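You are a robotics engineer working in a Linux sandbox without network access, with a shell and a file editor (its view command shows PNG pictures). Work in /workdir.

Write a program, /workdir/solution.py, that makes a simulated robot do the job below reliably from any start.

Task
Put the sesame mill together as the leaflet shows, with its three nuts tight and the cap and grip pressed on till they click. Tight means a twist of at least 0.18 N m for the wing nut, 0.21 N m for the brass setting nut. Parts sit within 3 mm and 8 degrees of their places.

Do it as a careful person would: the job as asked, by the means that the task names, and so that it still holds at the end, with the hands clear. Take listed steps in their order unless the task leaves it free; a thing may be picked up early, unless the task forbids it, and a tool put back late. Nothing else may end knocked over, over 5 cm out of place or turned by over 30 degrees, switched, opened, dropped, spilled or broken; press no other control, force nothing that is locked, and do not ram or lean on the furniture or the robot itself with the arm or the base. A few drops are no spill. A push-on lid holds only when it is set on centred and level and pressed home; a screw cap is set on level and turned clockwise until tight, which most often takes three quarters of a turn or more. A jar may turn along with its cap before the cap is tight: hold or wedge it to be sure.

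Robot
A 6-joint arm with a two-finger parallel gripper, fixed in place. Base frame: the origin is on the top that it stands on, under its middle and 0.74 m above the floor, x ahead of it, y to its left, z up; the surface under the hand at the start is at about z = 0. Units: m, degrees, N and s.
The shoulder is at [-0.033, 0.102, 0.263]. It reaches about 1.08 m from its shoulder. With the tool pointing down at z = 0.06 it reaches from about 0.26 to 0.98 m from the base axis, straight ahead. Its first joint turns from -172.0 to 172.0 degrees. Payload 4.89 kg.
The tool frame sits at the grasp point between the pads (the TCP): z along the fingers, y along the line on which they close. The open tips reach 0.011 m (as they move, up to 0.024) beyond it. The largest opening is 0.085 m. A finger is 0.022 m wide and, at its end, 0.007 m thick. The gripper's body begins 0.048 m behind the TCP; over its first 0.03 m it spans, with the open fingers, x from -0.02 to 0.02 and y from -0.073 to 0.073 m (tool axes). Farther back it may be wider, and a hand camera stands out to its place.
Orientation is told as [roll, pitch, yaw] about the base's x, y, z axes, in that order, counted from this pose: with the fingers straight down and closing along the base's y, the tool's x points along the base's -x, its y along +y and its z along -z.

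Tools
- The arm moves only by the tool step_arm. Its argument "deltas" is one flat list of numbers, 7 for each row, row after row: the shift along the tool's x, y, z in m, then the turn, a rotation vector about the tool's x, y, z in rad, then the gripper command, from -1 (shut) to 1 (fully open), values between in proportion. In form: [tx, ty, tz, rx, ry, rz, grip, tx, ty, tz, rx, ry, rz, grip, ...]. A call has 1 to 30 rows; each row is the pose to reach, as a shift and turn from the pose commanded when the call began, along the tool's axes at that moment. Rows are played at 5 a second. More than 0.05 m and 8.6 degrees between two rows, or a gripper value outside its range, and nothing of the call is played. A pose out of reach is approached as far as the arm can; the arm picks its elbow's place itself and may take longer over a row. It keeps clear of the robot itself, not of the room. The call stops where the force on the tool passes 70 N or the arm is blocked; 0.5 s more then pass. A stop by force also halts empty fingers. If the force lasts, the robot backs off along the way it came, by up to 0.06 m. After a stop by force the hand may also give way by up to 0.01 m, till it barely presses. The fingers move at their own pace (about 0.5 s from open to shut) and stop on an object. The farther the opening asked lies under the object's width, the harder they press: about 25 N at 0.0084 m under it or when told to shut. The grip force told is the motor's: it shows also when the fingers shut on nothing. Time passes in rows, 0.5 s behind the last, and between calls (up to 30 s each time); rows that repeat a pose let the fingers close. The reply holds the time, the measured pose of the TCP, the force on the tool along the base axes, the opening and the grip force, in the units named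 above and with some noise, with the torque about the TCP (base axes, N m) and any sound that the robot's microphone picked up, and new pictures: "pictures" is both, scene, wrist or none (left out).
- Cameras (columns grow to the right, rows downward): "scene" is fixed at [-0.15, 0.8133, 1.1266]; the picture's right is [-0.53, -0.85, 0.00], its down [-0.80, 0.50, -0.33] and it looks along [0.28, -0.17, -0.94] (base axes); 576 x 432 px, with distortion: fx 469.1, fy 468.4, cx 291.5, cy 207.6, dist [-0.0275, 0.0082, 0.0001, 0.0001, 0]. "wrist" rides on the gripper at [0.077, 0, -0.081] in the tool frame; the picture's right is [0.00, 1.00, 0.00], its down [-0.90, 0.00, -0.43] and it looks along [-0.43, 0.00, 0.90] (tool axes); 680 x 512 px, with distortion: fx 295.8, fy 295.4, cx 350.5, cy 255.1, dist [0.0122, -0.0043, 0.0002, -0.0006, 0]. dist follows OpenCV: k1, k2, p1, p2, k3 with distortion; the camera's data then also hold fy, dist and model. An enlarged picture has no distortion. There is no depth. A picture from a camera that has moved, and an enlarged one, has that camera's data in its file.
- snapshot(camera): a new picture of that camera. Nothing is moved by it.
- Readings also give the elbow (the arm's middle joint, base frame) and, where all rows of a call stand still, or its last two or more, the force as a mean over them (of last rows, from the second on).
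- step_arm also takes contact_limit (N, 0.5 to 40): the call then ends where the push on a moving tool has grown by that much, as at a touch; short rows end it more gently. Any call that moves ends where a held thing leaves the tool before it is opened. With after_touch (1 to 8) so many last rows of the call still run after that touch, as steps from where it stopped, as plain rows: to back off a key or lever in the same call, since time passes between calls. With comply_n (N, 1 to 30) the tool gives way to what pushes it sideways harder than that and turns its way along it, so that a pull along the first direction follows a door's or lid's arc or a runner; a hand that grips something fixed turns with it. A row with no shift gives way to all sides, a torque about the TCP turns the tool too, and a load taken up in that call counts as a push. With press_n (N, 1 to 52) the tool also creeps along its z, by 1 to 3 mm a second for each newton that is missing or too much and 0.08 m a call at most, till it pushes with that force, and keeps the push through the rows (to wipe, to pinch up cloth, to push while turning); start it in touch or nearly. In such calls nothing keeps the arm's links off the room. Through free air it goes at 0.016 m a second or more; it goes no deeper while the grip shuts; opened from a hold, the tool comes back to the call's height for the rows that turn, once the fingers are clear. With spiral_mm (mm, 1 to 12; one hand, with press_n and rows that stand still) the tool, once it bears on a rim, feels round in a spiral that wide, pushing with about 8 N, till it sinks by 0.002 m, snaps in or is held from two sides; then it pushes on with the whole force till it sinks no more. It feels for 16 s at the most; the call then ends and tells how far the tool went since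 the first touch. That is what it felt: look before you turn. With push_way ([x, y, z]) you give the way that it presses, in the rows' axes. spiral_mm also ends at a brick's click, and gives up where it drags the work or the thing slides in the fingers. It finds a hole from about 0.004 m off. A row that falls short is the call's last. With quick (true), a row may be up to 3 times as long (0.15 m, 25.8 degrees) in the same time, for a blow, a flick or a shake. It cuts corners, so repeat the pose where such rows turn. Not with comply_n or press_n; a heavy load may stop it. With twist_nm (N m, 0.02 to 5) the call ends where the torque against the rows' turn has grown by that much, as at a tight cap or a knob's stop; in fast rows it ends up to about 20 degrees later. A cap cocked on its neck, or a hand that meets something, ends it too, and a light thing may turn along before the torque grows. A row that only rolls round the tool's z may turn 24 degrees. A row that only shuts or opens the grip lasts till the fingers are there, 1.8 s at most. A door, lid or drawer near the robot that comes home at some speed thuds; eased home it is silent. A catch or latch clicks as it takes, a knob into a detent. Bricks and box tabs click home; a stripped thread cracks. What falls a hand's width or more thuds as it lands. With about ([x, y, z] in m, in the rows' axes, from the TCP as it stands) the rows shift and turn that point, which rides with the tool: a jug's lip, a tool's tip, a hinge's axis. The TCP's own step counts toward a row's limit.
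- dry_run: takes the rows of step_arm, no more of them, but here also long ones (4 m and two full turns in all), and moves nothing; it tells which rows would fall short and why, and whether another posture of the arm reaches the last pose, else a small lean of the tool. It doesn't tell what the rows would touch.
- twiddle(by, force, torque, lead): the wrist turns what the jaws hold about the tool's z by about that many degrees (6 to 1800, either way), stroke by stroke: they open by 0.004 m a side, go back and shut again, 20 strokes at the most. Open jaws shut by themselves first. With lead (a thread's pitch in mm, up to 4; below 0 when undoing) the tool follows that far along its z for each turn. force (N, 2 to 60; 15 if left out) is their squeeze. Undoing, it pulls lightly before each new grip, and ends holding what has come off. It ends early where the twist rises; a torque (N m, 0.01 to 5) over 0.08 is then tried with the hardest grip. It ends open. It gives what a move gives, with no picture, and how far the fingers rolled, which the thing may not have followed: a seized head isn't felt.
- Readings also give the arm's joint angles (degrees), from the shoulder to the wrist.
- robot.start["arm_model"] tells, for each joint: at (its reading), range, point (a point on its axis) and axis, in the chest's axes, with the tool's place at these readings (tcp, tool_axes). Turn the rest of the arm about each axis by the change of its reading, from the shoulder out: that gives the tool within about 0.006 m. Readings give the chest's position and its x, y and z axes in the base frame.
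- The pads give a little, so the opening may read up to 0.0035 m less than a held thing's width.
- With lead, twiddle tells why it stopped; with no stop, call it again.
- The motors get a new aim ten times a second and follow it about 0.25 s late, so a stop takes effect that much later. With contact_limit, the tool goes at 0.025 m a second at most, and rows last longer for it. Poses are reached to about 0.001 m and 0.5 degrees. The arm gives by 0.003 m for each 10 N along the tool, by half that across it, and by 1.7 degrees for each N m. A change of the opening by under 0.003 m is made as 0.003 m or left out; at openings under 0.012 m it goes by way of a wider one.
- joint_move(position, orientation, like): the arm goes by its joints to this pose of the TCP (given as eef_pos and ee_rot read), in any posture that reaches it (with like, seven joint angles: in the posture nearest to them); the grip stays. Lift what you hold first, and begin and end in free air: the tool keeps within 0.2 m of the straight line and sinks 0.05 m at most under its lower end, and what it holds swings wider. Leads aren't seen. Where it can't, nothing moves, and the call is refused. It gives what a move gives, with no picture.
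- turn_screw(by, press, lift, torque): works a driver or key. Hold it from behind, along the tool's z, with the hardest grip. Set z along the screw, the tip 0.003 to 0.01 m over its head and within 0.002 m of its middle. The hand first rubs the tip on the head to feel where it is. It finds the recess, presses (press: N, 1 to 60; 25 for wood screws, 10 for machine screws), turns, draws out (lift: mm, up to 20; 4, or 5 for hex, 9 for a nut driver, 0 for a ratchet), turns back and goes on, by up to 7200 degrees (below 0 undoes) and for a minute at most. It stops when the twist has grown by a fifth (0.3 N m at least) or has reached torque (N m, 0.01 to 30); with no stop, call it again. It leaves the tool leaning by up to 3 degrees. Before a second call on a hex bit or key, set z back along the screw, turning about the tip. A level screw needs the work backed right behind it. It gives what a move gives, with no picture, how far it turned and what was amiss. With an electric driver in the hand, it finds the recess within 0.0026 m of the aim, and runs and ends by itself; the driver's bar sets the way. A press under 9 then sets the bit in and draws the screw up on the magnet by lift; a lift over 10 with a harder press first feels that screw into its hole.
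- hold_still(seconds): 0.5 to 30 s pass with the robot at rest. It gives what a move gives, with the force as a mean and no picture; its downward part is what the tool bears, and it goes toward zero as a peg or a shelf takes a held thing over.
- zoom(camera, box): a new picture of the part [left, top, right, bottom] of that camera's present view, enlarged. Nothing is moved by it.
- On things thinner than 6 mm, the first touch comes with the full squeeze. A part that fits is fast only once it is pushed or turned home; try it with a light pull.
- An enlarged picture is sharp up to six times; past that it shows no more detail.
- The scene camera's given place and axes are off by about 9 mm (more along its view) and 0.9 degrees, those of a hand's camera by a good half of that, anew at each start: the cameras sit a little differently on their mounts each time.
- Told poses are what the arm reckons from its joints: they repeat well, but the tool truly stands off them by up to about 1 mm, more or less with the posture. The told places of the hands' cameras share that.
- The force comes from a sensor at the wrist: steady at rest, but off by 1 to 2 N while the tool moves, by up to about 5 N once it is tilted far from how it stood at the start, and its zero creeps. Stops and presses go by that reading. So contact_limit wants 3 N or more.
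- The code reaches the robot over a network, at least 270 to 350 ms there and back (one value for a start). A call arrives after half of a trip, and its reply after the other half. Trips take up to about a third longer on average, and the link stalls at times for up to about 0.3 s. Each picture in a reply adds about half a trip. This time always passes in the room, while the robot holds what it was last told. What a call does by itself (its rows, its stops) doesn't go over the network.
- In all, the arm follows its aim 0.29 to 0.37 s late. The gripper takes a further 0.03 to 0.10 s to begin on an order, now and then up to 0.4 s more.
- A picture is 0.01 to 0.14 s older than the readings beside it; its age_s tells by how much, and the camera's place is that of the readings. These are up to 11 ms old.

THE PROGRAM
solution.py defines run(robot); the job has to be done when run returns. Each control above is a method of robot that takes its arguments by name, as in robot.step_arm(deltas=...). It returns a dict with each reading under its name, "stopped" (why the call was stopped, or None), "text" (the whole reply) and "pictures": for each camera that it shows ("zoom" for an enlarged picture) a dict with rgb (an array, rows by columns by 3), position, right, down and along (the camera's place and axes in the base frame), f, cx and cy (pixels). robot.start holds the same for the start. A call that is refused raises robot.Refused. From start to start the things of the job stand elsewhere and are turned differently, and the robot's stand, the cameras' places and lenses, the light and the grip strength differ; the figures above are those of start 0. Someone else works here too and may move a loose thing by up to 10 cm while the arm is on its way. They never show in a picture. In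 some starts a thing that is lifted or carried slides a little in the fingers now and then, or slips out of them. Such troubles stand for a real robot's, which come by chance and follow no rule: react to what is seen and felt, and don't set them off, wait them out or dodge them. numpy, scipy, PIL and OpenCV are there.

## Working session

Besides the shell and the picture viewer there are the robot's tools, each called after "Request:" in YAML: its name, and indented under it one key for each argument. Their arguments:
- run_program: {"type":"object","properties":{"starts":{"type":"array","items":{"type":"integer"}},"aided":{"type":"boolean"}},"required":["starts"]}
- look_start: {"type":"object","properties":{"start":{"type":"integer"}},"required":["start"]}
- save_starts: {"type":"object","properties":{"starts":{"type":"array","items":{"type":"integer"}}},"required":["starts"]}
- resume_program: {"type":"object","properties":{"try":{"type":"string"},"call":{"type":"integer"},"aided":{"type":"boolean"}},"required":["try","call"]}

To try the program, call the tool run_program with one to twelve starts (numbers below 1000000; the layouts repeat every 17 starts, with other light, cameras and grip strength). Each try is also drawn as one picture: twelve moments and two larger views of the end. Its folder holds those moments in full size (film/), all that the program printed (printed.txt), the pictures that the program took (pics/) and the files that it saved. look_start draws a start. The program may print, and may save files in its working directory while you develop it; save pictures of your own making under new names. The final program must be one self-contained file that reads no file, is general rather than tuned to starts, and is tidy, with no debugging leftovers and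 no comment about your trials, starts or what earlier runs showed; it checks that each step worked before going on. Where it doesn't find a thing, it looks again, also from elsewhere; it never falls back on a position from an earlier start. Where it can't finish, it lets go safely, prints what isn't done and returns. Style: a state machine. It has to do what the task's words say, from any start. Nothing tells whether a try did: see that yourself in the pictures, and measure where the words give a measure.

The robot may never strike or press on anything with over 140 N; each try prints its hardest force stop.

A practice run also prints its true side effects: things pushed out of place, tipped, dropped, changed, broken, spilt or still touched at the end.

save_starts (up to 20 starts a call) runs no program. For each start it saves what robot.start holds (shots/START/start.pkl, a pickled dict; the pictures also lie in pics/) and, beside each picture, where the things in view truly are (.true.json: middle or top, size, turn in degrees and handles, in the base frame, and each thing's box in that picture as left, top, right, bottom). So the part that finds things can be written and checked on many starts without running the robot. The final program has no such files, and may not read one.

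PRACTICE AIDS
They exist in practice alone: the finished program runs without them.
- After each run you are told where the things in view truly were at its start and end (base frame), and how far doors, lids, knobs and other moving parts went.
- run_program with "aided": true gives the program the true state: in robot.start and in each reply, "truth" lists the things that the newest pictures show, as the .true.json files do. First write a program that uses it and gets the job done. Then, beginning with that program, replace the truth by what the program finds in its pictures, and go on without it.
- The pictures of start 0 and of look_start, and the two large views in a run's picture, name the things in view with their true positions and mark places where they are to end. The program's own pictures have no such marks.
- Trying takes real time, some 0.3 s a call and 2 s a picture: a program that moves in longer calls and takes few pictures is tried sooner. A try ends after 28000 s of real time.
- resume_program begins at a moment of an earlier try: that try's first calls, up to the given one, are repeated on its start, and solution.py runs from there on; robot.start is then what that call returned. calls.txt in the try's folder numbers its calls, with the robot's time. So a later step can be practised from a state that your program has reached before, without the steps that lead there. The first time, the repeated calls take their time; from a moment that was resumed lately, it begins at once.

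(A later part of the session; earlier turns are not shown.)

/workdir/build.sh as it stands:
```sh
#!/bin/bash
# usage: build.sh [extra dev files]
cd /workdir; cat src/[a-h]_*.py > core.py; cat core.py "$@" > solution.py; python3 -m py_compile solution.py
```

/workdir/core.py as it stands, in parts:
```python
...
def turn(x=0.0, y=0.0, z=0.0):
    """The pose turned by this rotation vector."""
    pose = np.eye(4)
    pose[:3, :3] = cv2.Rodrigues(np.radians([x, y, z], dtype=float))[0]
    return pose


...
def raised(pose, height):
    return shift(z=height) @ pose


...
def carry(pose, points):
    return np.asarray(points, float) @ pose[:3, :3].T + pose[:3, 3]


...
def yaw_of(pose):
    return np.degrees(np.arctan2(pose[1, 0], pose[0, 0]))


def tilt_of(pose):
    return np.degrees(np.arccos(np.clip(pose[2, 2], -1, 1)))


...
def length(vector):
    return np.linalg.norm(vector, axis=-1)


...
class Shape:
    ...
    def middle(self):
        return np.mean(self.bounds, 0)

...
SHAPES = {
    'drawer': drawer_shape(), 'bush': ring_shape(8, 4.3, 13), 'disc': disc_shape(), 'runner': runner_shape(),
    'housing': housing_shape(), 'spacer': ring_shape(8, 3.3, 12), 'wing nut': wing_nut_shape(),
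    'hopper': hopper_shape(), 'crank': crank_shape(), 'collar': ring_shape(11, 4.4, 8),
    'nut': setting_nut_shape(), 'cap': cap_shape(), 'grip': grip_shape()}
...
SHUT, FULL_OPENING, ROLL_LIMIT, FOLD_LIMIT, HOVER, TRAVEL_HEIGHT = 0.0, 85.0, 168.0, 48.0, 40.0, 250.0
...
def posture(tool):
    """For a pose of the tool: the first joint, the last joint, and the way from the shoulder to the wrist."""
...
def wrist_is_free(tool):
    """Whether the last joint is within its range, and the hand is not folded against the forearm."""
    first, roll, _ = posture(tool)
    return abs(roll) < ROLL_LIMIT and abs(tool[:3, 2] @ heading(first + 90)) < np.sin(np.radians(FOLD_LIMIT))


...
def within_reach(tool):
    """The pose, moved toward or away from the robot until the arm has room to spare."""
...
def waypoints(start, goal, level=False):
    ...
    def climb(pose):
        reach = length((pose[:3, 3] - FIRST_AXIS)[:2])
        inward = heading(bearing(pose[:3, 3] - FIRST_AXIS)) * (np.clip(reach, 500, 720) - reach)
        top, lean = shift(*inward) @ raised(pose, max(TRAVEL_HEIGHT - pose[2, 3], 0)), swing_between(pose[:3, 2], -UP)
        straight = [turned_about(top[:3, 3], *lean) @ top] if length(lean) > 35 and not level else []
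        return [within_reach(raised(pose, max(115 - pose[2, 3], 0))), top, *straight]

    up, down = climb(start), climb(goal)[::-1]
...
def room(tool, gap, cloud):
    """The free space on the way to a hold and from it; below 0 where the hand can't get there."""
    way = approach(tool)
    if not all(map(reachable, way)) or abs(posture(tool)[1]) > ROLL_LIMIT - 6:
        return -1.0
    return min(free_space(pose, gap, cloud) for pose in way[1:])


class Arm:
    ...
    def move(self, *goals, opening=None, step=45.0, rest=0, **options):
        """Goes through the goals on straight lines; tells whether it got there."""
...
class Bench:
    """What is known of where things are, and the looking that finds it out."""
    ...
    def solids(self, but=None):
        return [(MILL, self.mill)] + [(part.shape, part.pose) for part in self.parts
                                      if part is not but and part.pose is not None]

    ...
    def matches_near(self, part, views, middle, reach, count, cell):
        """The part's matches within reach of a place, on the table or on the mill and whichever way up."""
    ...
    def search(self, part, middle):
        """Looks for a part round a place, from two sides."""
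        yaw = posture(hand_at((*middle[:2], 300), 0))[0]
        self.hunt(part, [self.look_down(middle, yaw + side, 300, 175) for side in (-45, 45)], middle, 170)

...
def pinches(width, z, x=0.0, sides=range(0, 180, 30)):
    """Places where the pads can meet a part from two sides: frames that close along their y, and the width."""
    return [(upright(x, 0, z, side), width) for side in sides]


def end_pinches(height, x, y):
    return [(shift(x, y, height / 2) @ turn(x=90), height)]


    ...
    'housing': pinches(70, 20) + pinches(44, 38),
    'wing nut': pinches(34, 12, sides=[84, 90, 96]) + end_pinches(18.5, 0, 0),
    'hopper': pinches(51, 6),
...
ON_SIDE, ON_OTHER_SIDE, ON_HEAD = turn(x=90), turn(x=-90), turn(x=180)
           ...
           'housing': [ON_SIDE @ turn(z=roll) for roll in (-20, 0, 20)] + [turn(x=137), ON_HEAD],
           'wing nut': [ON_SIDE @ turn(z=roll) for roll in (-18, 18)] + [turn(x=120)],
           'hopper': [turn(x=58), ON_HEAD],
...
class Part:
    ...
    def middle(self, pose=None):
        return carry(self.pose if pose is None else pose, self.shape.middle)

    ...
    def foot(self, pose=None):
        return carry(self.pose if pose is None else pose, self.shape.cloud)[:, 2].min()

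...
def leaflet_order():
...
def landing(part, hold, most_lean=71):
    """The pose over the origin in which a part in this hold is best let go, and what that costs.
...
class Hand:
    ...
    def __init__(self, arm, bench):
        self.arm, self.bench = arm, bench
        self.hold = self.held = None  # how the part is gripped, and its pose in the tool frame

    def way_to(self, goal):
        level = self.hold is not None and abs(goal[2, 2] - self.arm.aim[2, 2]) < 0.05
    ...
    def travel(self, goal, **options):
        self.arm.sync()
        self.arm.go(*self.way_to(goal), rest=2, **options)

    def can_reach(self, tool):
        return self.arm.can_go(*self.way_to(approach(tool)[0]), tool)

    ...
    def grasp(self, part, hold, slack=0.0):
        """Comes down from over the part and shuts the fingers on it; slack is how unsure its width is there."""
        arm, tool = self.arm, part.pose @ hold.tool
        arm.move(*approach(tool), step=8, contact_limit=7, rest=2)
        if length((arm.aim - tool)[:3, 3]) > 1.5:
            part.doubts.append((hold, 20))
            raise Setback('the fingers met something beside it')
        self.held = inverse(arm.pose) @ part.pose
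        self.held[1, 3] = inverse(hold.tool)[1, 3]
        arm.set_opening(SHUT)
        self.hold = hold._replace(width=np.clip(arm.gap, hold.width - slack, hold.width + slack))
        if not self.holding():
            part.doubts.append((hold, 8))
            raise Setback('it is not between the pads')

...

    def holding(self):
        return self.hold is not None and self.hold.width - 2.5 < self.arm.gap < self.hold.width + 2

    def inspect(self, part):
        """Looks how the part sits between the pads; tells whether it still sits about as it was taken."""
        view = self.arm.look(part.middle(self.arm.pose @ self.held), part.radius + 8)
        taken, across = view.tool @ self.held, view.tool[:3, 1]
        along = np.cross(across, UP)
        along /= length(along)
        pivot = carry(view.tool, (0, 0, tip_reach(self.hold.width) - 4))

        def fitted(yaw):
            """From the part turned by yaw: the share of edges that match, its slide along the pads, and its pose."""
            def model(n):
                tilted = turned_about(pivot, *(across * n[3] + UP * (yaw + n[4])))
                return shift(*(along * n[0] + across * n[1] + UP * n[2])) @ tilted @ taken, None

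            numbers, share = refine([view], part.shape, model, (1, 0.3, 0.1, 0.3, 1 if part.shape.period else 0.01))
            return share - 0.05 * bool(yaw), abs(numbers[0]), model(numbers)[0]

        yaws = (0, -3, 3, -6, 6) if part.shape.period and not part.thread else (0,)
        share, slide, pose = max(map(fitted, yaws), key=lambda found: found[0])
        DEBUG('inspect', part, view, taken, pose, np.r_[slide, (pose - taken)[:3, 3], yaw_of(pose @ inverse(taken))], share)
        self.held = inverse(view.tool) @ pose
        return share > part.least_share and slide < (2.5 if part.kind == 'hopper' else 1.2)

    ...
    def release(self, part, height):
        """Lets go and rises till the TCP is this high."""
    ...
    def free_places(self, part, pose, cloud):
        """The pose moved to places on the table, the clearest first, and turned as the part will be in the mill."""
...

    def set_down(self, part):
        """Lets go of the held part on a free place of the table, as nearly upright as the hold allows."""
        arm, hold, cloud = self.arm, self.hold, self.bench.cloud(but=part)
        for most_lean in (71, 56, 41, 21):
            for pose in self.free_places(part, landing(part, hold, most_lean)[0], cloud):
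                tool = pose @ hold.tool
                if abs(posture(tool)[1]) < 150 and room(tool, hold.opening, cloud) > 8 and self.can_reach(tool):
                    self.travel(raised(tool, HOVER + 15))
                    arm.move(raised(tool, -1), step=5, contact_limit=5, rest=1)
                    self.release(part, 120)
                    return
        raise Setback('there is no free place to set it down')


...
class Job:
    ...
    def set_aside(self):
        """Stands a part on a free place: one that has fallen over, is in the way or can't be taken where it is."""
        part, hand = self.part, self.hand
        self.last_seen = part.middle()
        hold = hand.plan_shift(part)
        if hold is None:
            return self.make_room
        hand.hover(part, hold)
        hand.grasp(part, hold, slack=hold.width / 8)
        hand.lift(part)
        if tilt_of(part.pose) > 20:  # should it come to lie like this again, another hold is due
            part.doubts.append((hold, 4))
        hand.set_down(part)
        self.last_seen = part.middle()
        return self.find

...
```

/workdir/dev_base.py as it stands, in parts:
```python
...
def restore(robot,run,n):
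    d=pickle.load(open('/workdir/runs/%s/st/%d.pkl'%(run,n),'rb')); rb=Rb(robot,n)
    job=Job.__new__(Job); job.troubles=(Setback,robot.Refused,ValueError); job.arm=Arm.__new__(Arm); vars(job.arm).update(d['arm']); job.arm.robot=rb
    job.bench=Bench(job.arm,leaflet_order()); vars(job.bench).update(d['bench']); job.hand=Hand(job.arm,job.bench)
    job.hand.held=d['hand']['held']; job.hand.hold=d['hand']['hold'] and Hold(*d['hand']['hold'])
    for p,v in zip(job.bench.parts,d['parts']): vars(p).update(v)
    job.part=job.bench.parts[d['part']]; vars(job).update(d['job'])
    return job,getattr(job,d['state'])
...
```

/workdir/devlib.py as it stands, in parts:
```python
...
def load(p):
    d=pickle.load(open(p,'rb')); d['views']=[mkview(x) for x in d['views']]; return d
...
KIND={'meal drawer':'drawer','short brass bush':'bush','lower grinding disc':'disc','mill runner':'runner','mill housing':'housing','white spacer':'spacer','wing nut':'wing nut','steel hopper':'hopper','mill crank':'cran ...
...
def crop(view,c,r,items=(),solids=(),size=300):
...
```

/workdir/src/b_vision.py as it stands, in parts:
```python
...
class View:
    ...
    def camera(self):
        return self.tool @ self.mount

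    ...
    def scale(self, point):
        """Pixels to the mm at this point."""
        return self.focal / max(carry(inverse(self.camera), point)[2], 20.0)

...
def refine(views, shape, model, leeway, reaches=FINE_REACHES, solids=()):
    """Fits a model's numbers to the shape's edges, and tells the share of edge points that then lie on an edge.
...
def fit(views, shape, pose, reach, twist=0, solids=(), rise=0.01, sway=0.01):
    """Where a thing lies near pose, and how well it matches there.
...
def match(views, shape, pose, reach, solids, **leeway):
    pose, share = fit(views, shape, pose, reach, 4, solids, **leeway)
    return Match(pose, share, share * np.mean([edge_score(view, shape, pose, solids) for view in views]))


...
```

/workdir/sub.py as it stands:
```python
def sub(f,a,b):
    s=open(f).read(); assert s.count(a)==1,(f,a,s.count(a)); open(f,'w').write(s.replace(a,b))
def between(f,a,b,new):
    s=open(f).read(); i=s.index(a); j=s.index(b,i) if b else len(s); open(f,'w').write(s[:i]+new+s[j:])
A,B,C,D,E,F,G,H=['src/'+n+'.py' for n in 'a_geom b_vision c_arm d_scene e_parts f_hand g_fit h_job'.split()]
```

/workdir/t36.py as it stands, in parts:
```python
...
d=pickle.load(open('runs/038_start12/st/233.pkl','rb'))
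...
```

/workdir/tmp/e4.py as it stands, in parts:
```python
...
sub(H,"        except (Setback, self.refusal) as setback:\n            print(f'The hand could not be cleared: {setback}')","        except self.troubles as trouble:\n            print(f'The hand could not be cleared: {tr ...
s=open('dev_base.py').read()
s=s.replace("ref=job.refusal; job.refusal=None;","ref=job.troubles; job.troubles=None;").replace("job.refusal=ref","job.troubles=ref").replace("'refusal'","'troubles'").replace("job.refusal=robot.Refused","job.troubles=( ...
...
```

```bash
cd /workdir && python3 - <<'EOF'
from sub import *
sub(F,"""        self.hold = self.held = None  # how the part is gripped, and its pose in the tool frame
""","""        self.hold = self.held = None  # how the part is gripped, and its pose in the tool frame
        self.slack = 0.0  # how unsure the width between the pads is
""")
sub(F,'''"""Comes down from over the part and shuts the fingers on it; slack is how unsure its width is there."""''','''"""Comes down from over the part and shuts the fingers on it."""''')
sub(F,"""        self.hold = hold._replace(width=np.clip(arm.gap, hold.width - slack, hold.width + slack))
""","""        self.hold, self.slack = hold, slack
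""")
sub(F,"""        return self.hold is not None and self.hold.width - 2.5 < self.arm.gap < self.hold.width + 2
""","""        return self.hold is not None and -2.5 < self.arm.gap - self.hold.width < 2 or False
""")
between(F,"    def holding(self):","    def inspect",'''    def holding(self):
        if self.hold is None:
            return False
        return max(self.hold.width - self.slack - 2.5, 0.5) < self.arm.gap < self.hold.width + self.slack + 2

''')
between(F,"    def set_down(self, part):",None,'''    def plan_landing(self, part):
        """The hand's pose for letting go of the held part on a free place, as nearly upright as the hold allows."""
        hold, cloud = self.hold, self.bench.cloud(but=part)
        for most_lean in (71, 56, 41, 21):
            for pose in self.free_places(part, landing(part, hold, most_lean)[0], cloud):
                tool = pose @ hold.tool
                if abs(posture(tool)[1]) < 150 and room(tool, hold.opening, cloud) > 8 and self.can_reach(tool):
                    return tool
        return None

    def set_down(self, part):
        """Lowers the held part till it bears and lets go: on a free place or, with none in reach, where it is."""
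        arm, tool = self.arm, self.plan_landing(part)
        if tool is None:
            tool = raised(arm.aim, -part.foot(arm.aim @ self.held))
        else:
            self.travel(raised(tool, HOVER + 15))
        arm.move(raised(tool, -1), step=5, contact_limit=5, rest=1)
        self.release(part, 120)
''')
sub(H,"""        hand.grasp(part, hold, slack=hold.width / 8)
""","""        hand.grasp(part, hold, slack=hold.width / (1 if part.kind == 'wing nut' else 8))  # wings flip in the grip
""")
sub(C,"""        return [within_reach(raised(pose, max(115 - pose[2, 3], 0))), top, *straight]
""","""        leaning = [top] if wrist_is_free(top) or not straight else []
        return [within_reach(raised(pose, max(115 - pose[2, 3], 0))), *leaning, *straight]
""")
sub(E,"""+ [turn(x=120)],""","""+ [turn(x=120), ON_HEAD],""")
sub(E,"""'wing nut': pinches(34, 12, sides=[84, 90, 96]) + end_pinches(18.5, 0, 0),""","""'wing nut': pinches(34, 12, sides=[84, 90, 96]) + pinches(14, 5, sides=[0]) + end_pinches(18.5, 0, 0),""")
sub('dev_base.py',"job.hand.held=d['hand']['held'];","job.hand.slack=0; job.hand.held=d['hand']['held'];")
EOF
./build.sh dev_base.py; cat t36.py; OMP_NUM_THREADS=1 python3 t36.py | tail; cat t34.py; OMP_NUM_THREADS=1 python3 t34.py 'wing nut'; grep -n "runner" runs/038_start6/log.txt | sed -n 1,60p | cut -c1-200
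```

```text
from devlib import *
class Fake(Arm):
    def __init__(s): s.robot=s
    def dry_run(s,deltas): return {'text':''}
d=pickle.load(open('runs/038_start12/st/233.pkl','rb'))
j=job_at('038_start12',233); a=Fake(); vars(a).update(d['arm']); a.robot=a; j.arm=j.hand.arm=j.bench.arm=a
j.hand.hold=Hold(*d['hand']['hold']); j.hand.held=d['hand']['held']; p=j.part; h=j.hand.hold; cloud=j.bench.cloud(but=p)
print(a.aim,posture(a.aim))
for ml in (71,56,41,21):
    po=landing(p,h,ml)[0]; n=[0,0,0]
    for pose in j.hand.free_places(p,po,cloud)[:200]:
        tool=pose@h.tool
        if abs(posture(tool)[1])<150:
            n[0]+=1
            if room(tool,h.opening,cloud)>8:
                n[1]+=1; n[2]+=j.hand.can_reach(tool); last=tool
    print(ml,n)
for w in j.hand.way_to(approach(last)[0]): print(w[:3,3],w[:3,2],posture(w)[:2],wrist_is_free(w),reach_error(w))
 [  0.     0.     0.     1.  ]] (np.float64(9.22958982234493), np.float64(41.45380862265658), array([167.94,  27.29, -10.21]))
71 [145, 63, 63]
56 [145, 63, 63]
41 [145, 63, 63]
21 [158, 107, 107]
[155.6  302.85 115.  ] [-0.54  0.54 -0.64] (np.float64(9.22958982234493), np.float64(41.45380862265658)) True 0
[210.51 476.81 250.  ] [-0.  0. -1.] (np.float64(56.97137774903495), np.float64(101.69763576567583)) True 0
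[182.52 484.76 250.  ] [-0.17  0.3  -0.94] (np.float64(50.84833483853909), np.float64(-67.93872306710172)) True 0
[145.79 339.41 115.  ] [-0.17  0.3  -0.94] (np.float64(37.77911795661376), np.float64(-81.72833962309774)) True 0
[145.79 339.41  84.61] [-0.17  0.3  -0.94] (np.float64(37.77911795661376), np.float64(-81.72833962309774)) True 0
"""offline: the hold and landing chosen for every way a part may lie"""
from devlib import *
import sys,time
j=job_at('034_start119',180); b=j.bench
for p in b.parts: p.pose=None
class F2(FA): pose=hand_at((100,450,80),0)
j.arm=j.hand.arm=b.arm=F2()
ang=lambda t:(np.degrees(np.arctan2(t[2,0],-t[2,2])),np.degrees(np.arcsin(t[2,1])))
for p in b.parts:
    if p.name.startswith('second') or (sys.argv[1:] and p.kind not in sys.argv[1:]): continue
    p.doubts=[]
    for rest in p.rests[1:]:
        out=[]
        for yaw in (20,140,260):
            p.pose=upright(120,420,0,yaw)@rest; t0=time.time()
            h=j.hand.plan_shift(p)
            if h is None: out.append('none'); continue
            t=p.pose@h.tool; cloud=b.cloud(but=p)
            for ml in (71,56,41,21):
                po,c=landing(p,h,ml)
                if any(abs(posture(q@h.tool)[1])<150 and room(q@h.tool,h.opening,cloud)>8 for q in j.hand.free_places(p,po,cloud)): break
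            out.append('w%.0f c%.1f pick%.0f,%.0f put%.0f,%.0f tilt%.0f fall%.0f %.0fs'%(h.width,h.cost,*ang(t),*ang(po@h.tool),tilt_of(po),carry(po,p.shape.cloud)[:,2].min(),time.time()-t0))
        print('%-9s t%3.0f'%(p.kind,tilt_of(rest)),' | '.join(out),flush=True)
    p.pose=None
wing nut  t 90 w33 c4.5 pick0,0 put65,0 tilt25 fall0 0s | w33 c10.9 pick30,0 put-35,-0 tilt25 fall-0 0s | w33 c4.5 pick0,-0 put65,-0 tilt25 fall-0 0s
wing nut  t 90 w33 c4.5 pick0,-0 put65,-0 tilt25 fall-0 0s | w33 c10.9 pick30,-0 put-35,-0 tilt25 fall-0 0s | w33 c4.5 pick0,-0 put65,-0 tilt25 fall-0 0s
wing nut  t120 w34 c4.9 pick-30,-0 put65,0 tilt25 fall5 0s | w34 c5.2 pick40,0 put-35,-0 tilt45 fall0 0s | w34 c4.9 pick-30,-0 put65,0 tilt25 fall5 0s
wing nut  t180 w14 c2.2 pick-30,0 put65,0 tilt85 fall-0 1s | w14 c3.0 pick60,0 put-35,0 tilt85 fall-0 1s | w14 c2.2 pick-30,-0 put65,-0 tilt85 fall0 1s
4:70   found runner 0.69/0.86[ 81. 769.  33.]t0
135:454 CASE runner
136:454 STATE set_aside runner t=1196
137:455   SHIFT runner from t0 w20 c1.6 pick-30,-0 put70,-0 tilt100 fall2
138:470 STATE find runner t=1235
139:475   found runner 0.37/0.79[ 44. 742.  19.]t110 0.07/0.42[ 36. 721.  19.]t110 0.04/0.29[ 22. 715.  19.]t110
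140:481   found runner 0.12/0.48[ 44. 742.  19.]t110 0.01/0.26[ 64. 732.  33.]t0
141:481   examine runner [0.12 0.16] 0.56 | est [ 44.2 742.6  17.9] true [ 44 743  18] t110 y-108.0 z[-0.025, 0.062]
142:481 STATE take runner t=1266
143:481 STATE set_aside runner t=1266
144:488   SHIFT runner from t109 w20 c2.2 pick-30,-0 put70,0 tilt10 fall-0
145:498 STATE find runner t=1301
146:502   found runner 0.59/0.79[ 54. 739.  33.]t0 0.25/0.57[ 56. 741.  33.]t0 0.11/0.42[ 51. 740.  33.]t0
147:508   found runner 0.21/0.41[ 55. 740.  33.]t0
148:508   examine runner [0.21 0.21] 0.41 | est [ 54.9 739.9  33.5] true [ 55 741  33] t0 y-89.0 z[0.0, 0.067]
149:510   seated runner [-0.05  0.04 -0.83  0.16] 0.19 | est [250.2 599.2  99.7] true [ 55 741  33] t0 y-89.0 z[0.0, 0.067]
153:527   found runner 0.70/0.85[ 55. 739.  33.]t0 0.19/0.46[ 56. 740.  33.]t0 0.12/0.54[102. 908.  33.]t0
165:527   found runner 0.65/0.82[ 55. 739.  33.]t0 0.06/0.32[341. 276.  33.]t0 0.11/0.32[283. 639.  42.]t0
166:533   found runner 0.18/0.41[ 54. 740.  33.]t0
167:533   examine runner [0.18 0.18] 0.41 | est [ 54.5 739.8  33.5] true [ 55 741  33] t0 y-89.0 z[0.0, 0.067]
168:540   found runner 0.01/0.28[300. 666.  87.]t0
169:540   examine runner [0.01 0.01] 0.28 | est [299.7 666.1  87.5] true [ 55 741  33] t0 y-89.0 z[0.0, 0.067]
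171:540 STATE recover runner t=1448
172:544 STATE find runner t=1457
173:548   found runner 0.64/0.84[ 54. 740.  33.]t0 0.25/0.57[ 56. 741.  33.]t0 0.11/0.41[ 51. 740.  33.]t0
174:554   found runner 0.19/0.41[ 55. 740.  33.]t0
175:554   examine runner [0.19 0.19] 0.41 | est [ 54.9 739.8  33.5] true [ 55 741  33] t0 y-89.0 z[0.0, 0.067]
176:556   seated runner [ 0.03 -0.08 -1.08  0.69] 0.16 | est [250.2 599.1  99.4] true [ 55 741  33] t0 y-89.0 z[0.0, 0.067]
180:572   found runner 0.73/0.89[ 55. 739.  33.]t0 0.12/0.42[ 54. 744.  33.]t0 0.08/0.50[107. 911.  33.]t0
192:572   found runner 0.70/0.88[ 55. 739.  33.]t0 0.04/0.28[ 56. 368.  33.]t0 0.03/0.29[254. 625.  41.]t0
193:579   found runner 0.24/0.45[ 55. 740.  33.]t0
194:579   examine runner [0.24 0.24] 0.45 | est [ 54.9 740.   33.5] true [ 55 741  33] t0 y-89.0 z[0.0, 0.067]
196:579 STATE recover runner t=1575
197:583 STATE find runner t=1584
198:587   found runner 0.63/0.84[ 54. 740.  33.]t0 0.25/0.56[ 55. 741.  33.]t0 0.12/0.43[ 51. 740.  33.]t0
199:593   found runner 0.21/0.41[ 55. 740.  33.]t0
200:593   examine runner [0.21 0.21] 0.41 | est [ 55.  739.5  33.5] true [ 55 741  33] t0 y-89.0 z[0.0, 0.067]
201:595   seated runner [-0.01 -0.01 14.58 -0.62] 0.23 | est [250.2 599.1 115.1] true [ 55 741  33] t0 y-89.0 z[0.0, 0.067]
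205:611   found runner 0.76/0.90[ 55. 740.  33.]t0 0.14/0.47[ 54. 743.  33.]t0 0.05/0.42[ 97. 905.  33.]t0
217:611   found runner 0.68/0.86[ 55. 740.  33.]t0 0.13/0.42[295. 661.  27.]t110 0.05/0.28[331. 267.  33.]t0
218:618   found runner 0.21/0.41[ 55. 740.  33.]t0
219:618   examine runner [0.21 0.21] 0.41 | est [ 54.9 739.7  33.5] true [ 55 741  33] t0 y-89.0 z[0.0, 0.067]
220:625   found runner 
221:632   found runner 
223:632 STATE recover runner t=1748
224:636 STATE find runner t=1755
225:640   found runner 0.64/0.84[ 54. 740.  33.]t0 0.28/0.60[ 55. 741.  33.]t0 0.11/0.43[ 51. 740.  33.]t0
226:646   found runner 0.21/0.42[ 55. 740.  33.]t0
227:646   examine runner [0.21 0.21] 0.42 | est [ 54.9 739.8  33.5] true [ 55 741  33] t0 y-89.0 z[0.0, 0.067]
228:648   seated runner [ 0.03 -0.01 -0.42  0.24] 0.14 | est [250.2 599.1 100.1] true [ 55 741  33] t0 y-89.0 z[0.0, 0.067]
232:664   found runner 0.64/0.82[ 54. 740.  33.]t0 0.20/0.61[111. 893.  33.]t0 0.12/0.42[ 54. 736.  33.]t0
244:664   found runner 0.58/0.78[ 54. 740.  33.]t0 0.03/0.35[ 259. 1076.   19.]t110
245:670   found runner 0.21/0.41[ 55. 740.  33.]t0
246:670   examine runner [0.21 0.21] 0.41 | est [ 54.8 739.8  33.5] true [ 55 741  33] t0 y-89.0 z[0.0, 0.067]
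248:670 STATE recover runner t=1870
249:674 STATE find runner t=1878
250:678   found runner 0.61/0.81[ 54. 740.  33.]t0 0.27/0.59[ 55. 741.  33.]t0 0.13/0.45[ 51. 740.  33.]t0
251:684   found runner 0.24/0.46[ 55. 740.  33.]t0
252:684   examine runner [0.24 0.24] 0.46 | est [ 54.7 739.6  33.5] true [ 55 741  33] t0 y-89.0 z[0.0, 0.067]
253:686   seated runner [-0.   -0.07 14.45 -1.14] 0.21 | est [250.2 599.1 114.9] true [ 55 741  33] t0 y-89.0 z[0.0, 0.067]
```

```bash
cd /workdir && cat > t40.py <<'EOF'
from devlib import *
import sys
def show(run,n,out='tmp/v.png'):
    d=load('runs/%s/near%03d.pkl'%(run,n)); b=Bench(None,leaflet_order()); b.mill=d['mill']; b.leaflet=d['leaflet']; b.table_tint=d['tint']
    for p,po in zip(b.parts,d['poses']): p.pose=po
    p=next(p for p in b.parts if p.name==d['name'])
    found=b.matches_near(p,d['views'],d['middle'],*d['args'])
    rows=[]
    for m in found[:2]:
        print(m.merit,m.share,p.middle(m.pose),tilt_of(m.pose),[round(refine([v],p.shape.whole,lambda n:(m.pose,None),(1,))[1],2) for v in d['views']])
        rows.append(np.hstack([crop(v,p.middle(m.pose),p.radius*1.1,[(p.shape.whole,m.pose)],size=420) for v in d['views']]))
    cv2.imwrite(out,np.vstack(rows))
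core.DEBUG=core.DEBUG_FOUND=lambda *a:0
if __name__=='__main__': show(sys.argv[1],int(sys.argv[2]))
EOF
OMP_NUM_THREADS=1 python3 t40.py 038_start6 508
```

```text
0.2074196613625405 0.4147774979009236 [ 54.93 739.95  33.48] 0.0018674572834347686 [np.float64(0.44), np.float64(0.36), np.float64(0.46)]
```

View /workdir/tmp/v.png

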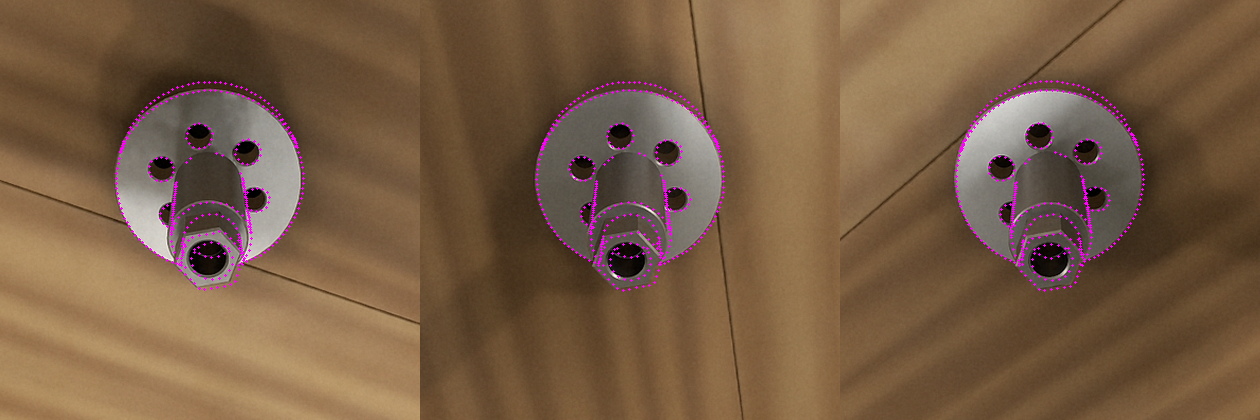

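```bash
cd /workdir && cat > t41.py <<'EOF'
from devlib import *
import glob,re
core.DEBUG=core.DEBUG_FOUND=lambda *a:0
res={}
for f in sorted(glob.glob('runs/03[0-8]_*/d*_examine_*.pkl')):
    e=pickle.load(open(f,'rb')); run=f.split('/')[1]; n=int(re.search(r'/d(\d+)_',f)[1])
    if not e['truth']: continue
    try: d=load('runs/%s/near%03d.pkl'%(run,n))
    except FileNotFoundError: continue
    p=next(p for p in leaflet_order() if p.name==d['name']); mid=p.middle(e['after'])
    ts=[t for t in e['truth'] if KIND.get(t['name'])==p.kind and length((np.array(t['centre'])*1000-mid)[:2])<(6 if p.kind not in('crank','drawer') else 14)]
    ok=bool(ts) and (abs(ts[0]['tilt']-tilt_of(e['after']))<25 or p.kind in('bush','spacer','collar') and abs(180-ts[0]['tilt']-tilt_of(e['after']))<25)
    up=tilt_of(e['after'])<20
    plain=fit(d['views'],p.shape,e['after'],1,4)[1] if up else 0
    res.setdefault((p.kind,'ok' if ok else 'wrongway' if ts else 'false','up' if up else 'lying'),[]).append((e['share'],plain,max(e['numbers'])))
for k in sorted(res):
    v=np.array(res[k]); v=v[np.argsort(v[:,0])]; v=v[:4] if k[1]=='ok' else v[::-1][:4]
    print(k,len(res[k]),' '.join('%.2f/%.2f/m%.2f'%tuple(x) for x in v))
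EOF
OMP_NUM_THREADS=1 timeout 570 python3 t41.py
```

```text
('bush', 'false', 'lying') 3 0.65/0.00/m0.09 0.43/0.00/m0.06 0.42/0.00/m0.07
('bush', 'false', 'up') 1 0.27/0.17/m0.02
('bush', 'ok', 'lying') 2 0.90/0.00/m0.35 0.90/0.00/m0.36
('bush', 'ok', 'up') 6 0.80/0.81/m0.37 0.81/0.77/m0.37 0.81/0.81/m0.38 0.82/0.79/m0.40
('cap', 'ok', 'lying') 2 0.56/0.00/m0.17 0.92/0.00/m0.33
('cap', 'ok', 'up') 2 0.69/0.67/m0.17 0.94/0.94/m0.37
('collar', 'ok', 'lying') 1 0.94/0.00/m0.48
('collar', 'ok', 'up') 5 0.76/0.76/m0.41 0.78/0.76/m0.40 0.81/0.80/m0.42 0.88/0.88/m0.51
('crank', 'ok', 'lying') 4 0.48/0.00/m0.18 0.49/0.00/m0.19 0.51/0.00/m0.23 0.62/0.00/m0.28
('crank', 'ok', 'up') 7 0.58/0.66/m0.27 0.60/0.62/m0.27 0.62/0.71/m0.35 0.62/0.69/m0.36
('disc', 'ok', 'lying') 13 0.53/0.00/m0.18 0.58/0.00/m0.19 0.58/0.00/m0.25 0.59/0.00/m0.22
('disc', 'ok', 'up') 6 0.75/0.75/m0.50 0.85/0.78/m0.58 0.85/0.79/m0.56 0.86/0.83/m0.60
('drawer', 'ok', 'up') 4 0.50/0.47/m0.36 0.55/0.57/m0.30 0.57/0.57/m0.31 0.58/0.60/m0.33
('grip', 'false', 'up') 2 0.31/0.32/m0.03 0.27/0.32/m0.02
('grip', 'ok', 'lying') 8 0.51/0.00/m0.11 0.60/0.00/m0.15 0.61/0.00/m0.15 0.62/0.00/m0.15
('grip', 'ok', 'up') 4 0.60/0.58/m0.13 0.65/0.41/m0.17 0.69/0.54/m0.16 0.70/0.54/m0.15
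('hopper', 'false', 'up') 1 0.54/0.11/m0.17
('hopper', 'ok', 'up') 7 0.64/0.63/m0.46 0.72/0.72/m0.53 0.73/0.73/m0.58 0.80/0.80/m0.63
('housing', 'ok', 'lying') 3 0.59/0.00/m0.39 0.67/0.00/m0.44 0.69/0.00/m0.43
('housing', 'ok', 'up') 7 0.67/0.71/m0.43 0.70/0.74/m0.47 0.70/0.72/m0.47 0.73/0.70/m0.49
('nut', 'false', 'lying') 12 0.48/0.00/m0.07 0.40/0.00/m0.08 0.39/0.00/m0.01 0.31/0.00/m0.02
('nut', 'false', 'up') 4 0.67/0.42/m0.33 0.38/0.19/m0.07 0.22/0.11/m0.01 0.09/0.09/m0.00
('nut', 'ok', 'lying') 12 0.56/0.00/m0.15 0.63/0.00/m0.17 0.64/0.00/m0.17 0.65/0.00/m0.20
('nut', 'ok', 'up') 20 0.75/0.70/m0.38 0.76/0.76/m0.41 0.76/0.74/m0.35 0.77/0.73/m0.39
('runner', 'false', 'up') 2 0.28/0.31/m0.01 0.28/0.28/m0.01
('runner', 'ok', 'lying') 6 0.56/0.00/m0.16 0.59/0.00/m0.22 0.63/0.00/m0.23 0.67/0.00/m0.26
('runner', 'ok', 'up') 30 0.40/0.39/m0.20 0.41/0.40/m0.19 0.41/0.39/m0.21 0.41/0.37/m0.18
('spacer', 'ok', 'lying') 1 0.88/0.00/m0.32
('spacer', 'ok', 'up') 4 0.66/0.65/m0.35 0.73/0.72/m0.32 0.75/0.74/m0.32 0.78/0.76/m0.32
('wing nut', 'false', 'lying') 15 0.53/0.00/m0.04 0.34/0.00/m0.04 0.27/0.00/m0.04 0.27/0.00/m0.03
('wing nut', 'false', 'up') 1 0.27/0.22/m0.02
('wing nut', 'ok', 'lying') 72 0.55/0.00/m0.15 0.56/0.00/m0.15 0.58/0.00/m0.15 0.58/0.00/m0.16
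('wing nut', 'ok', 'up') 25 0.56/0.62/m0.13 0.59/0.57/m0.13 0.71/0.68/m0.26 0.72/0.69/m0.27
('wing nut', 'wrongway', 'lying') 1 0.51/0.00/m0.03
```

```bash
cd /workdir && grep -h "examine runner" runs/03[0-8]_*/log.txt | cut -c1-150 | awk '{print $4,$5,$6,$7,$8,$9,$10,$11,$12,$13,$14,$15,$16,$17,$18}' | sort | uniq | head -50; grep -h "confirm runner" runs/034_*/log.txt | cut -c1-120; cat > t42.py <<'EOF'
from t40 import *
d=load('runs/038_start6/near508.pkl'); sh=SHAPES['runner']
e=pickle.load(open('runs/038_start6/d508_examine_runner.pkl','rb')); pose=e['after']; print(pose[:3,3],yaw_of(pose))
for v in d['views']:
    p,s=fit([v],sh,pose,1,4); print(p[:3,3],s, v.camera[:3,3], v.scale(pose[:3,3]))
print(fit(d['views'],sh,pose,1,4,rise=3))
cv2.imwrite('tmp/v.png',np.hstack([crop(v,carry(pose,(0,0,30)),38,[(sh,pose)],size=700) for v in d['views'][:2]]))
EOF
OMP_NUM_THREADS=1 python3 t42.py
```

```text
[0.01 0.01] 0.28 | est [298.7 667.4 87.5] true [ 55 741 33] t0 y-89.0
[0.01 0.01] 0.28 | est [299.7 666.1 87.5] true [ 55 741 33] t0 y-89.0
[0.12 0.16] 0.56 | est [ 44.2 742.6 17.9] true [ 44 743 18] t110
[0.18 0.18] 0.41 | est [ 54.5 739.8 33.5] true [ 55 741 33] t0
[0.19 0.19] 0.41 | est [ 54.9 739.8 33.5] true [ 55 741 33] t0
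[0.2 0.2] 0.4 | est [ 54.6 739.7 33.5] true [ 55 741 33] t0
[0.21 0.21] 0.41 | est [ 54.8 739.8 33.5] true [ 55 741 33] t0
[0.21 0.21] 0.41 | est [ 54.9 739.7 33.5] true [ 55 741 33] t0
[0.21 0.21] 0.41 | est [ 54.9 739.8 33.5] true [ 55 741 33] t0
[0.21 0.21] 0.41 | est [ 54.9 739.9 33.5] true [ 55 741 33] t0
[0.21 0.21] 0.41 | est [ 55. 739.5 33.5] true [ 55 741 33] t0
[0.21 0.21] 0.42 | est [ 54.9 739.8 33.5] true [ 55 741 33] t0
[0.21 0.21] 0.42 | est [ 55. 739.7 33.5] true [ 55 741 33] t0
[0.21 0.21] 0.43 | est [ 54.7 739.8 33.5] true [ 55 741 33] t0
[0.21 0.21] 0.43 | est [ 54.7 739.9 33.5] true [ 55 741 33] t0
[0.22 0.22] 0.42 | est [ 54.9 739.6 33.5] true [ 55 741 33] t0
[0.22 0.22] 0.43 | est [ 55.1 740. 33.5] true [ 55 741 33] t0
[0.22 0.22] 0.59 | est [ 51.2 329.8 19. ] true [ 50 330 19]
[0.23 0.23] 0.42 | est [ 54.9 739.8 33.5] true [ 55 741 33] t0
[0.23 0.23] 0.43 | est [ 54.8 739.7 33.5] true [ 55 741 33] t0
[0.23 0.23] 0.44 | est [ 54.7 739.6 33.5] true [ 55 741 33] t0
[0.23 0.23] 0.44 | est [ 54.9 739.8 33.5] true [ 55 741 33] t0
[0.23 0.23] 0.45 | est [ 54.7 739.6 33.5] true [ 55 741 33] t0
[0.23 0.23] 0.63 | est [167.2 413.3 18.9] true [169 413 19] t111 y18.0 z[-0.029,
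[0.24 0.24] 0.44 | est [ 54.9 739.7 33.5] true [ 55 741 33] t0
[0.24 0.24] 0.45 | est [ 54.9 740. 33.5] true [ 55 741 33] t0
[0.24 0.24] 0.45 | est [ 55. 739.8 33.5] true [ 55 741 33] t0
[0.24 0.24] 0.46 | est [ 54.7 739.6 33.5] true [ 55 741 33] t0
[0.25 0.25] 0.69 | est [410.7 256.2 18.9] true [411 256 19] t111 y-2.0 z[-0.029,
[0.26 0.26] 0.67 | est [ 49.5 471.6 18.9] true [ 50 471 19] t111
[0.28 0.28] 0.69 | est [ 45.3 321.5 18.9] true [ 45 321 19] t111
[0.39 0.39] 0.59 | est [173.4 411. 33.5] true [175 411 33] t0 y123.0 z[0.0,
[0.45 0.45] 0.66 | est [ 69.5 824.4 33.5] true [ 69 825 33] t0
[0.45 0.45] 0.66 | est [168.8 830. 33.5] true [169 830 33] t0 y60.0 z[0.0,
[0.46 0.46] 0.68 | est [706.9 467.5 33.5] true [707 468 33] t0 y15.0 z[0.0,
[0.47 0.47] 0.67 | est [ 51.8 318.5 33.5] true [ 52 318 33] t0
[0.5 0.5] 0.73 | est [ 80.2 771.2 33.5] true [ 80 771 33] t0
96   confirm runner [ 0.15 -0.56  0.  ] 0.71 | est [ 84.8 807.9  33.5] true [ 85 807  33] t0 y-94.0 z[0.0, 0.067]
126   confirm runner [ 0.12 -0.41  0.  ] 0.76 | est [ 72.5 812.8  33.5] true [ 72 813  33] t0 y-96.0 z[0.0, 0.067]
115   confirm runner [ 0.93 -0.08 -0.  ] 0.73 | est [169.2 828.8  33.5] true [169 829  33] t0 y-82.0 z[0.0, 0.067]
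111   confirm runner [ 0.2  -0.36  0.  ] 0.74 | est [ 58.4 800.4  33.5] true [ 58 801  33] t0 y-93.0 z[0.0, 0.067]
173   confirm runner [ 0.01  0.08 -0.  ] 0.72 | est [ 57.3 782.4  33.5] true [ 57 783  33] t0 y-79.0 z[0.0, 0.067]
95   confirm runner [ 0.46 -0.61  0.  ] 0.72 | est [ 61.3 798.3  33.5] true [ 61 798  33] t0 y-111.0 z[0.0, 0.067]
122   confirm runner [ 0.72  0.46 -0.  ] 0.73 | est [ 74.7 731.1  33.5] true [ 74 731  33] t0 y-71.0 z[0.0, 0.067]
94   confirm runner [-0.01  0.8  -0.  ] 0.69 | est [174.  824.7  33.5] true [174 825  33] t0 y-73.0 z[0.0, 0.067]
118   confirm runner [ 0.36 -0.17  0.  ] 0.74 | est [ 45.8 724.6  33.5] true [ 45 725  33] t0 y-92.0 z[0.0, 0.067]
181   confirm runner [-0.1  -0.67 -0.  ] 0.72 | est [ 93.1 681.2  33.5] true [ 92 681  33] t0 y-84.0 z[0.0, 0.067]
94   confirm runner [-0.09 -0.13  0.  ] 0.71 | est [ 42.1 724.5  33.5] true [ 42 724  33] t0 y-121.0 z[0.0, 0.067]
96   confirm runner [-0.03 -0.53  0.  ] 0.77 | est [ 85.3 806.7  33.5] true [ 85 807  33] t0 y-94.0 z[0.0, 0.067]
[ 54.93 739.95  -0.02] 31.577352948294383
[ 55.12 740.67  -0.02] 0.6895424836601307 [121.31 766.65 223.97] 3.0291805062023527
[ 55.52 739.58  -0.02] 0.7068403908794788 [ 43.1  668.28 224.4 ] 3.015549159039838
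[ 54.46 739.79  -0.02] 0.7672131147540984 [ -3.11 785.07 223.75] 3.02230676259321
(array([[  0.85,  -0.52,  -0.  ,  55.03],
       [  0.52,   0.85,   0.  , 739.73],
       [  0.  ,  -0.  ,   1.  ,  -1.02],
       [  0.  ,   0.  ,   0.  ,   1.  ]]), np.float64(0.45543478260869563))
```

View /workdir/tmp/v.png

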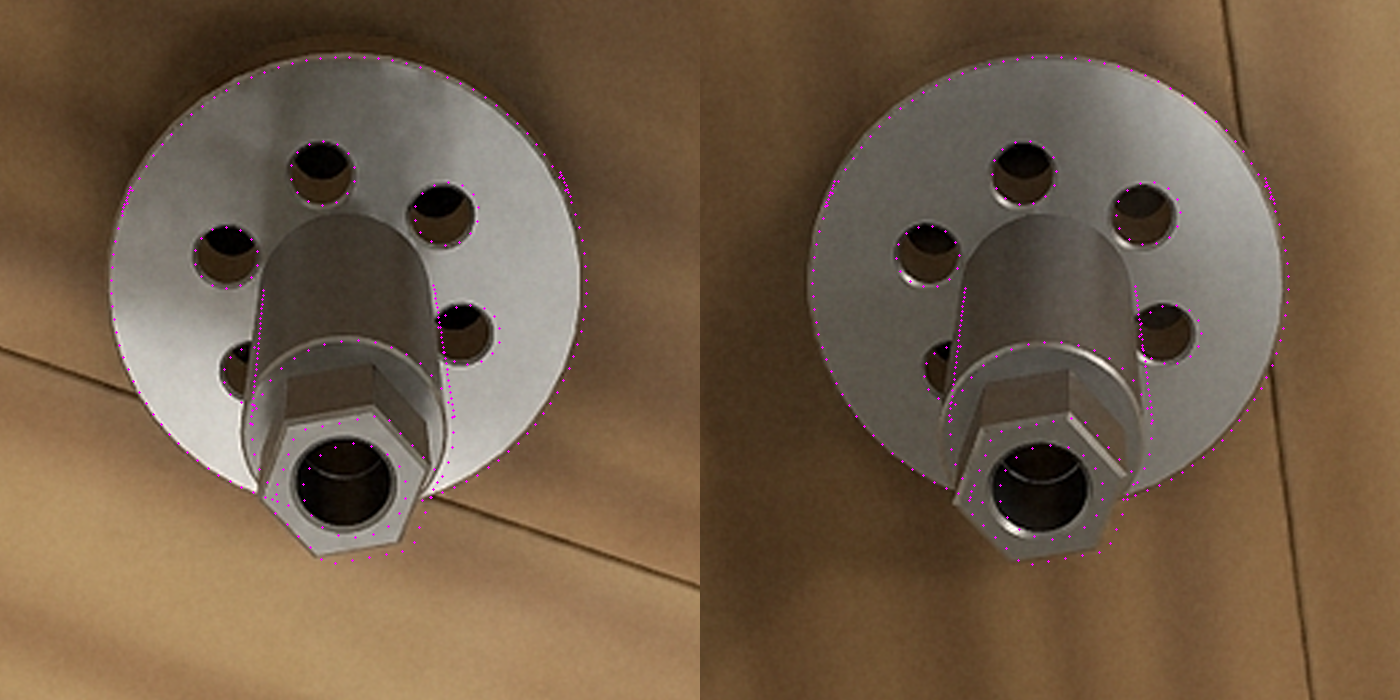

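```bash
cd /workdir && cat > t43.py <<'EOF'
from devlib import *
import glob,re,sys
core.DEBUG=core.DEBUG_FOUND=lambda *a:0
res={}; offs={}
fs=sorted(glob.glob('runs/03[0-8]_*/d*_examine_*.pkl'))
for f in fs[int(sys.argv[1])::2]:
    e=pickle.load(open(f,'rb')); run=f.split('/')[1]; n=int(re.search(r'/d(\d+)_',f)[1])
    if not e['truth']: continue
    try: d=load('runs/%s/near%03d.pkl'%(run,n))
    except FileNotFoundError: continue
    b=Bench(None,leaflet_order()); b.mill=d['mill']
    for p,po in zip(b.parts,d['poses']): p.pose=po
    p=next(p for p in b.parts if p.name==d['name']); mid=p.middle(e['after']); solids=b.solids(but=p)
    ts=[t for t in e['truth'] if KIND.get(t['name'])==p.kind and length((np.array(t['centre'])*1000-mid)[:2])<(6 if p.kind not in('crank','drawer') else 14)]
    ms=[match([v],p.shape.whole,e['after'],1,solids) for v in d['views']]
    off=np.mean([v.tool[:3,:3].T@(p.middle(m.pose)-mid) for v,m in zip(d['views'],ms)],0)
    res.setdefault((p.kind,'ok' if ts else 'false'),[]).append((e['share'],max(e['numbers']),*np.mean([m[1:] for m in ms],0)))
    if ts: offs.setdefault(run,[]).append(off[:2])
pickle.dump((res,offs),open('tmp/r%s.pkl'%sys.argv[1],'wb'))
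EOF
export OMP_NUM_THREADS=1; (timeout 560 python3 t43.py 0 & timeout 560 python3 t43.py 1; wait); python3 - <<'EOF'
import pickle,numpy as np
np.set_printoptions(suppress=True,precision=2)
res={};offs={}
for i in (0,1):
    r,o=pickle.load(open('/workdir/tmp/r%d.pkl'%i,'rb'))
    for k,v in r.items(): res.setdefault(k,[]).extend(v)
    for k,v in o.items(): offs.setdefault(k,[]).extend(v)
for k in sorted(res):
    v=np.array(res[k]); v=v[np.argsort(v[:,3])]; v=v[:4] if k[1]=='ok' else v[::-1][:4]
    print(k,len(res[k]),' '.join('%.2f/m%.2f>%.2f/m%.2f'%tuple(x) for x in v))
print(' '.join('%s %s'%(k,np.median(v,0)) for k,v in sorted(offs.items())))
EOF
```

```text
('bush', 'false') 4 0.42/m0.07>0.46/m0.11 0.43/m0.06>0.43/m0.09 0.65/m0.09>0.25/m0.09 0.27/m0.02>0.19/m0.02
('bush', 'ok') 8 0.90/m0.35>0.89/m0.35 0.90/m0.36>0.91/m0.36 0.85/m0.38>0.83/m0.37 0.80/m0.37>0.82/m0.38
('cap', 'ok') 4 0.92/m0.33>0.93/m0.33 0.94/m0.37>0.93/m0.38 0.56/m0.17>0.89/m0.39 0.69/m0.17>0.95/m0.40
('collar', 'ok') 6 0.78/m0.40>0.82/m0.42 0.81/m0.42>0.80/m0.43 0.76/m0.41>0.80/m0.44 0.94/m0.48>0.94/m0.48
('crank', 'ok') 11 0.51/m0.23>0.59/m0.27 0.49/m0.19>0.65/m0.28 0.48/m0.18>0.66/m0.30 0.62/m0.28>0.64/m0.30
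('disc', 'ok') 19 0.53/m0.18>0.61/m0.22 0.59/m0.19>0.68/m0.24 0.58/m0.19>0.67/m0.24 0.60/m0.25>0.60/m0.25
('drawer', 'ok') 4 0.55/m0.30>0.59/m0.33 0.50/m0.36>0.60/m0.35 0.57/m0.31>0.64/m0.36 0.58/m0.33>0.64/m0.38
('grip', 'false') 2 0.27/m0.02>0.30/m0.03 0.31/m0.03>0.31/m0.03
('grip', 'ok') 12 0.51/m0.11>0.57/m0.14 0.70/m0.15>0.74/m0.17 0.61/m0.15>0.64/m0.18 0.62/m0.15>0.69/m0.18
('hopper', 'false') 1 0.54/m0.17>0.40/m0.12
('hopper', 'ok') 7 0.73/m0.58>0.72/m0.52 0.64/m0.46>0.82/m0.62 0.72/m0.53>0.82/m0.62 0.84/m0.62>0.85/m0.62
('housing', 'ok') 10 0.59/m0.39>0.62/m0.41 0.67/m0.43>0.69/m0.44 0.67/m0.44>0.68/m0.44 0.69/m0.43>0.70/m0.44
('nut', 'false') 16 0.67/m0.33>0.49/m0.20 0.38/m0.07>0.40/m0.14 0.40/m0.08>0.29/m0.08 0.48/m0.07>0.52/m0.08
('nut', 'ok') 32 0.67/m0.18>0.68/m0.20 0.65/m0.20>0.64/m0.20 0.63/m0.17>0.68/m0.20 0.56/m0.15>0.70/m0.20
('runner', 'false') 2 0.28/m0.01>0.30/m0.01 0.28/m0.01>0.29/m0.01
('runner', 'ok') 36 0.63/m0.23>0.65/m0.24 0.56/m0.16>0.73/m0.27 0.69/m0.25>0.72/m0.28 0.59/m0.22>0.70/m0.29
('spacer', 'ok') 5 0.73/m0.32>0.72/m0.32 0.78/m0.32>0.79/m0.33 0.75/m0.32>0.73/m0.33 0.88/m0.32>0.93/m0.34
('wing nut', 'false') 16 0.22/m0.04>0.34/m0.09 0.34/m0.04>0.35/m0.05 0.53/m0.04>0.53/m0.04 0.27/m0.04>0.30/m0.04
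('wing nut', 'ok') 98 0.51/m0.03>0.52/m0.04 0.73/m0.25>0.71/m0.24 0.59/m0.17>0.69/m0.25 0.74/m0.27>0.73/m0.27
030_start0 [0.01 0.19] 030_start16 [-0.26  0.17] 030_start30 [-0.04 -0.04] 030_start32 [0.06 0.12] 030_start34 [-0.12  0.13] 030_start36 [-0.02 -0.13] 030_start5 [-0.04 -0.02] 034_start103 [ 0.1  -0.24] 034_start105 [ 0.16 -0.11] 034_start111 [0.21 0.02] 034_start112 [ 0.36 -0.05] 034_start113 [ 0.02 -0.05] 034_start114 [ 0.04 -0.06] 034_start116 [-0.26 -0.15] 034_start117 [-0.06 -0.03] 034_start119 [-0.06 -0.19] 036_start119 [ 0.07 -0.08] 037_start113 [-0.01 -0.1 ] 038_start0 [-0.04  0.07] 038_start1 [0.11 0.08] 038_start11 [-0.03 -0.12] 038_start12 [-0.05  0.12] 038_start13 [-0.04 -0.06] 038_start2 [-0.13  0.12] 038_start3 [ 0.03 -0.14] 038_start4 [-0.01  0.08] 038_start6 [ 0.25 -0.56] 038_start7 [ 0.   -0.31] 038_start8 [0.12 0.04] 038_start9 [-0.13 -0.02]
```

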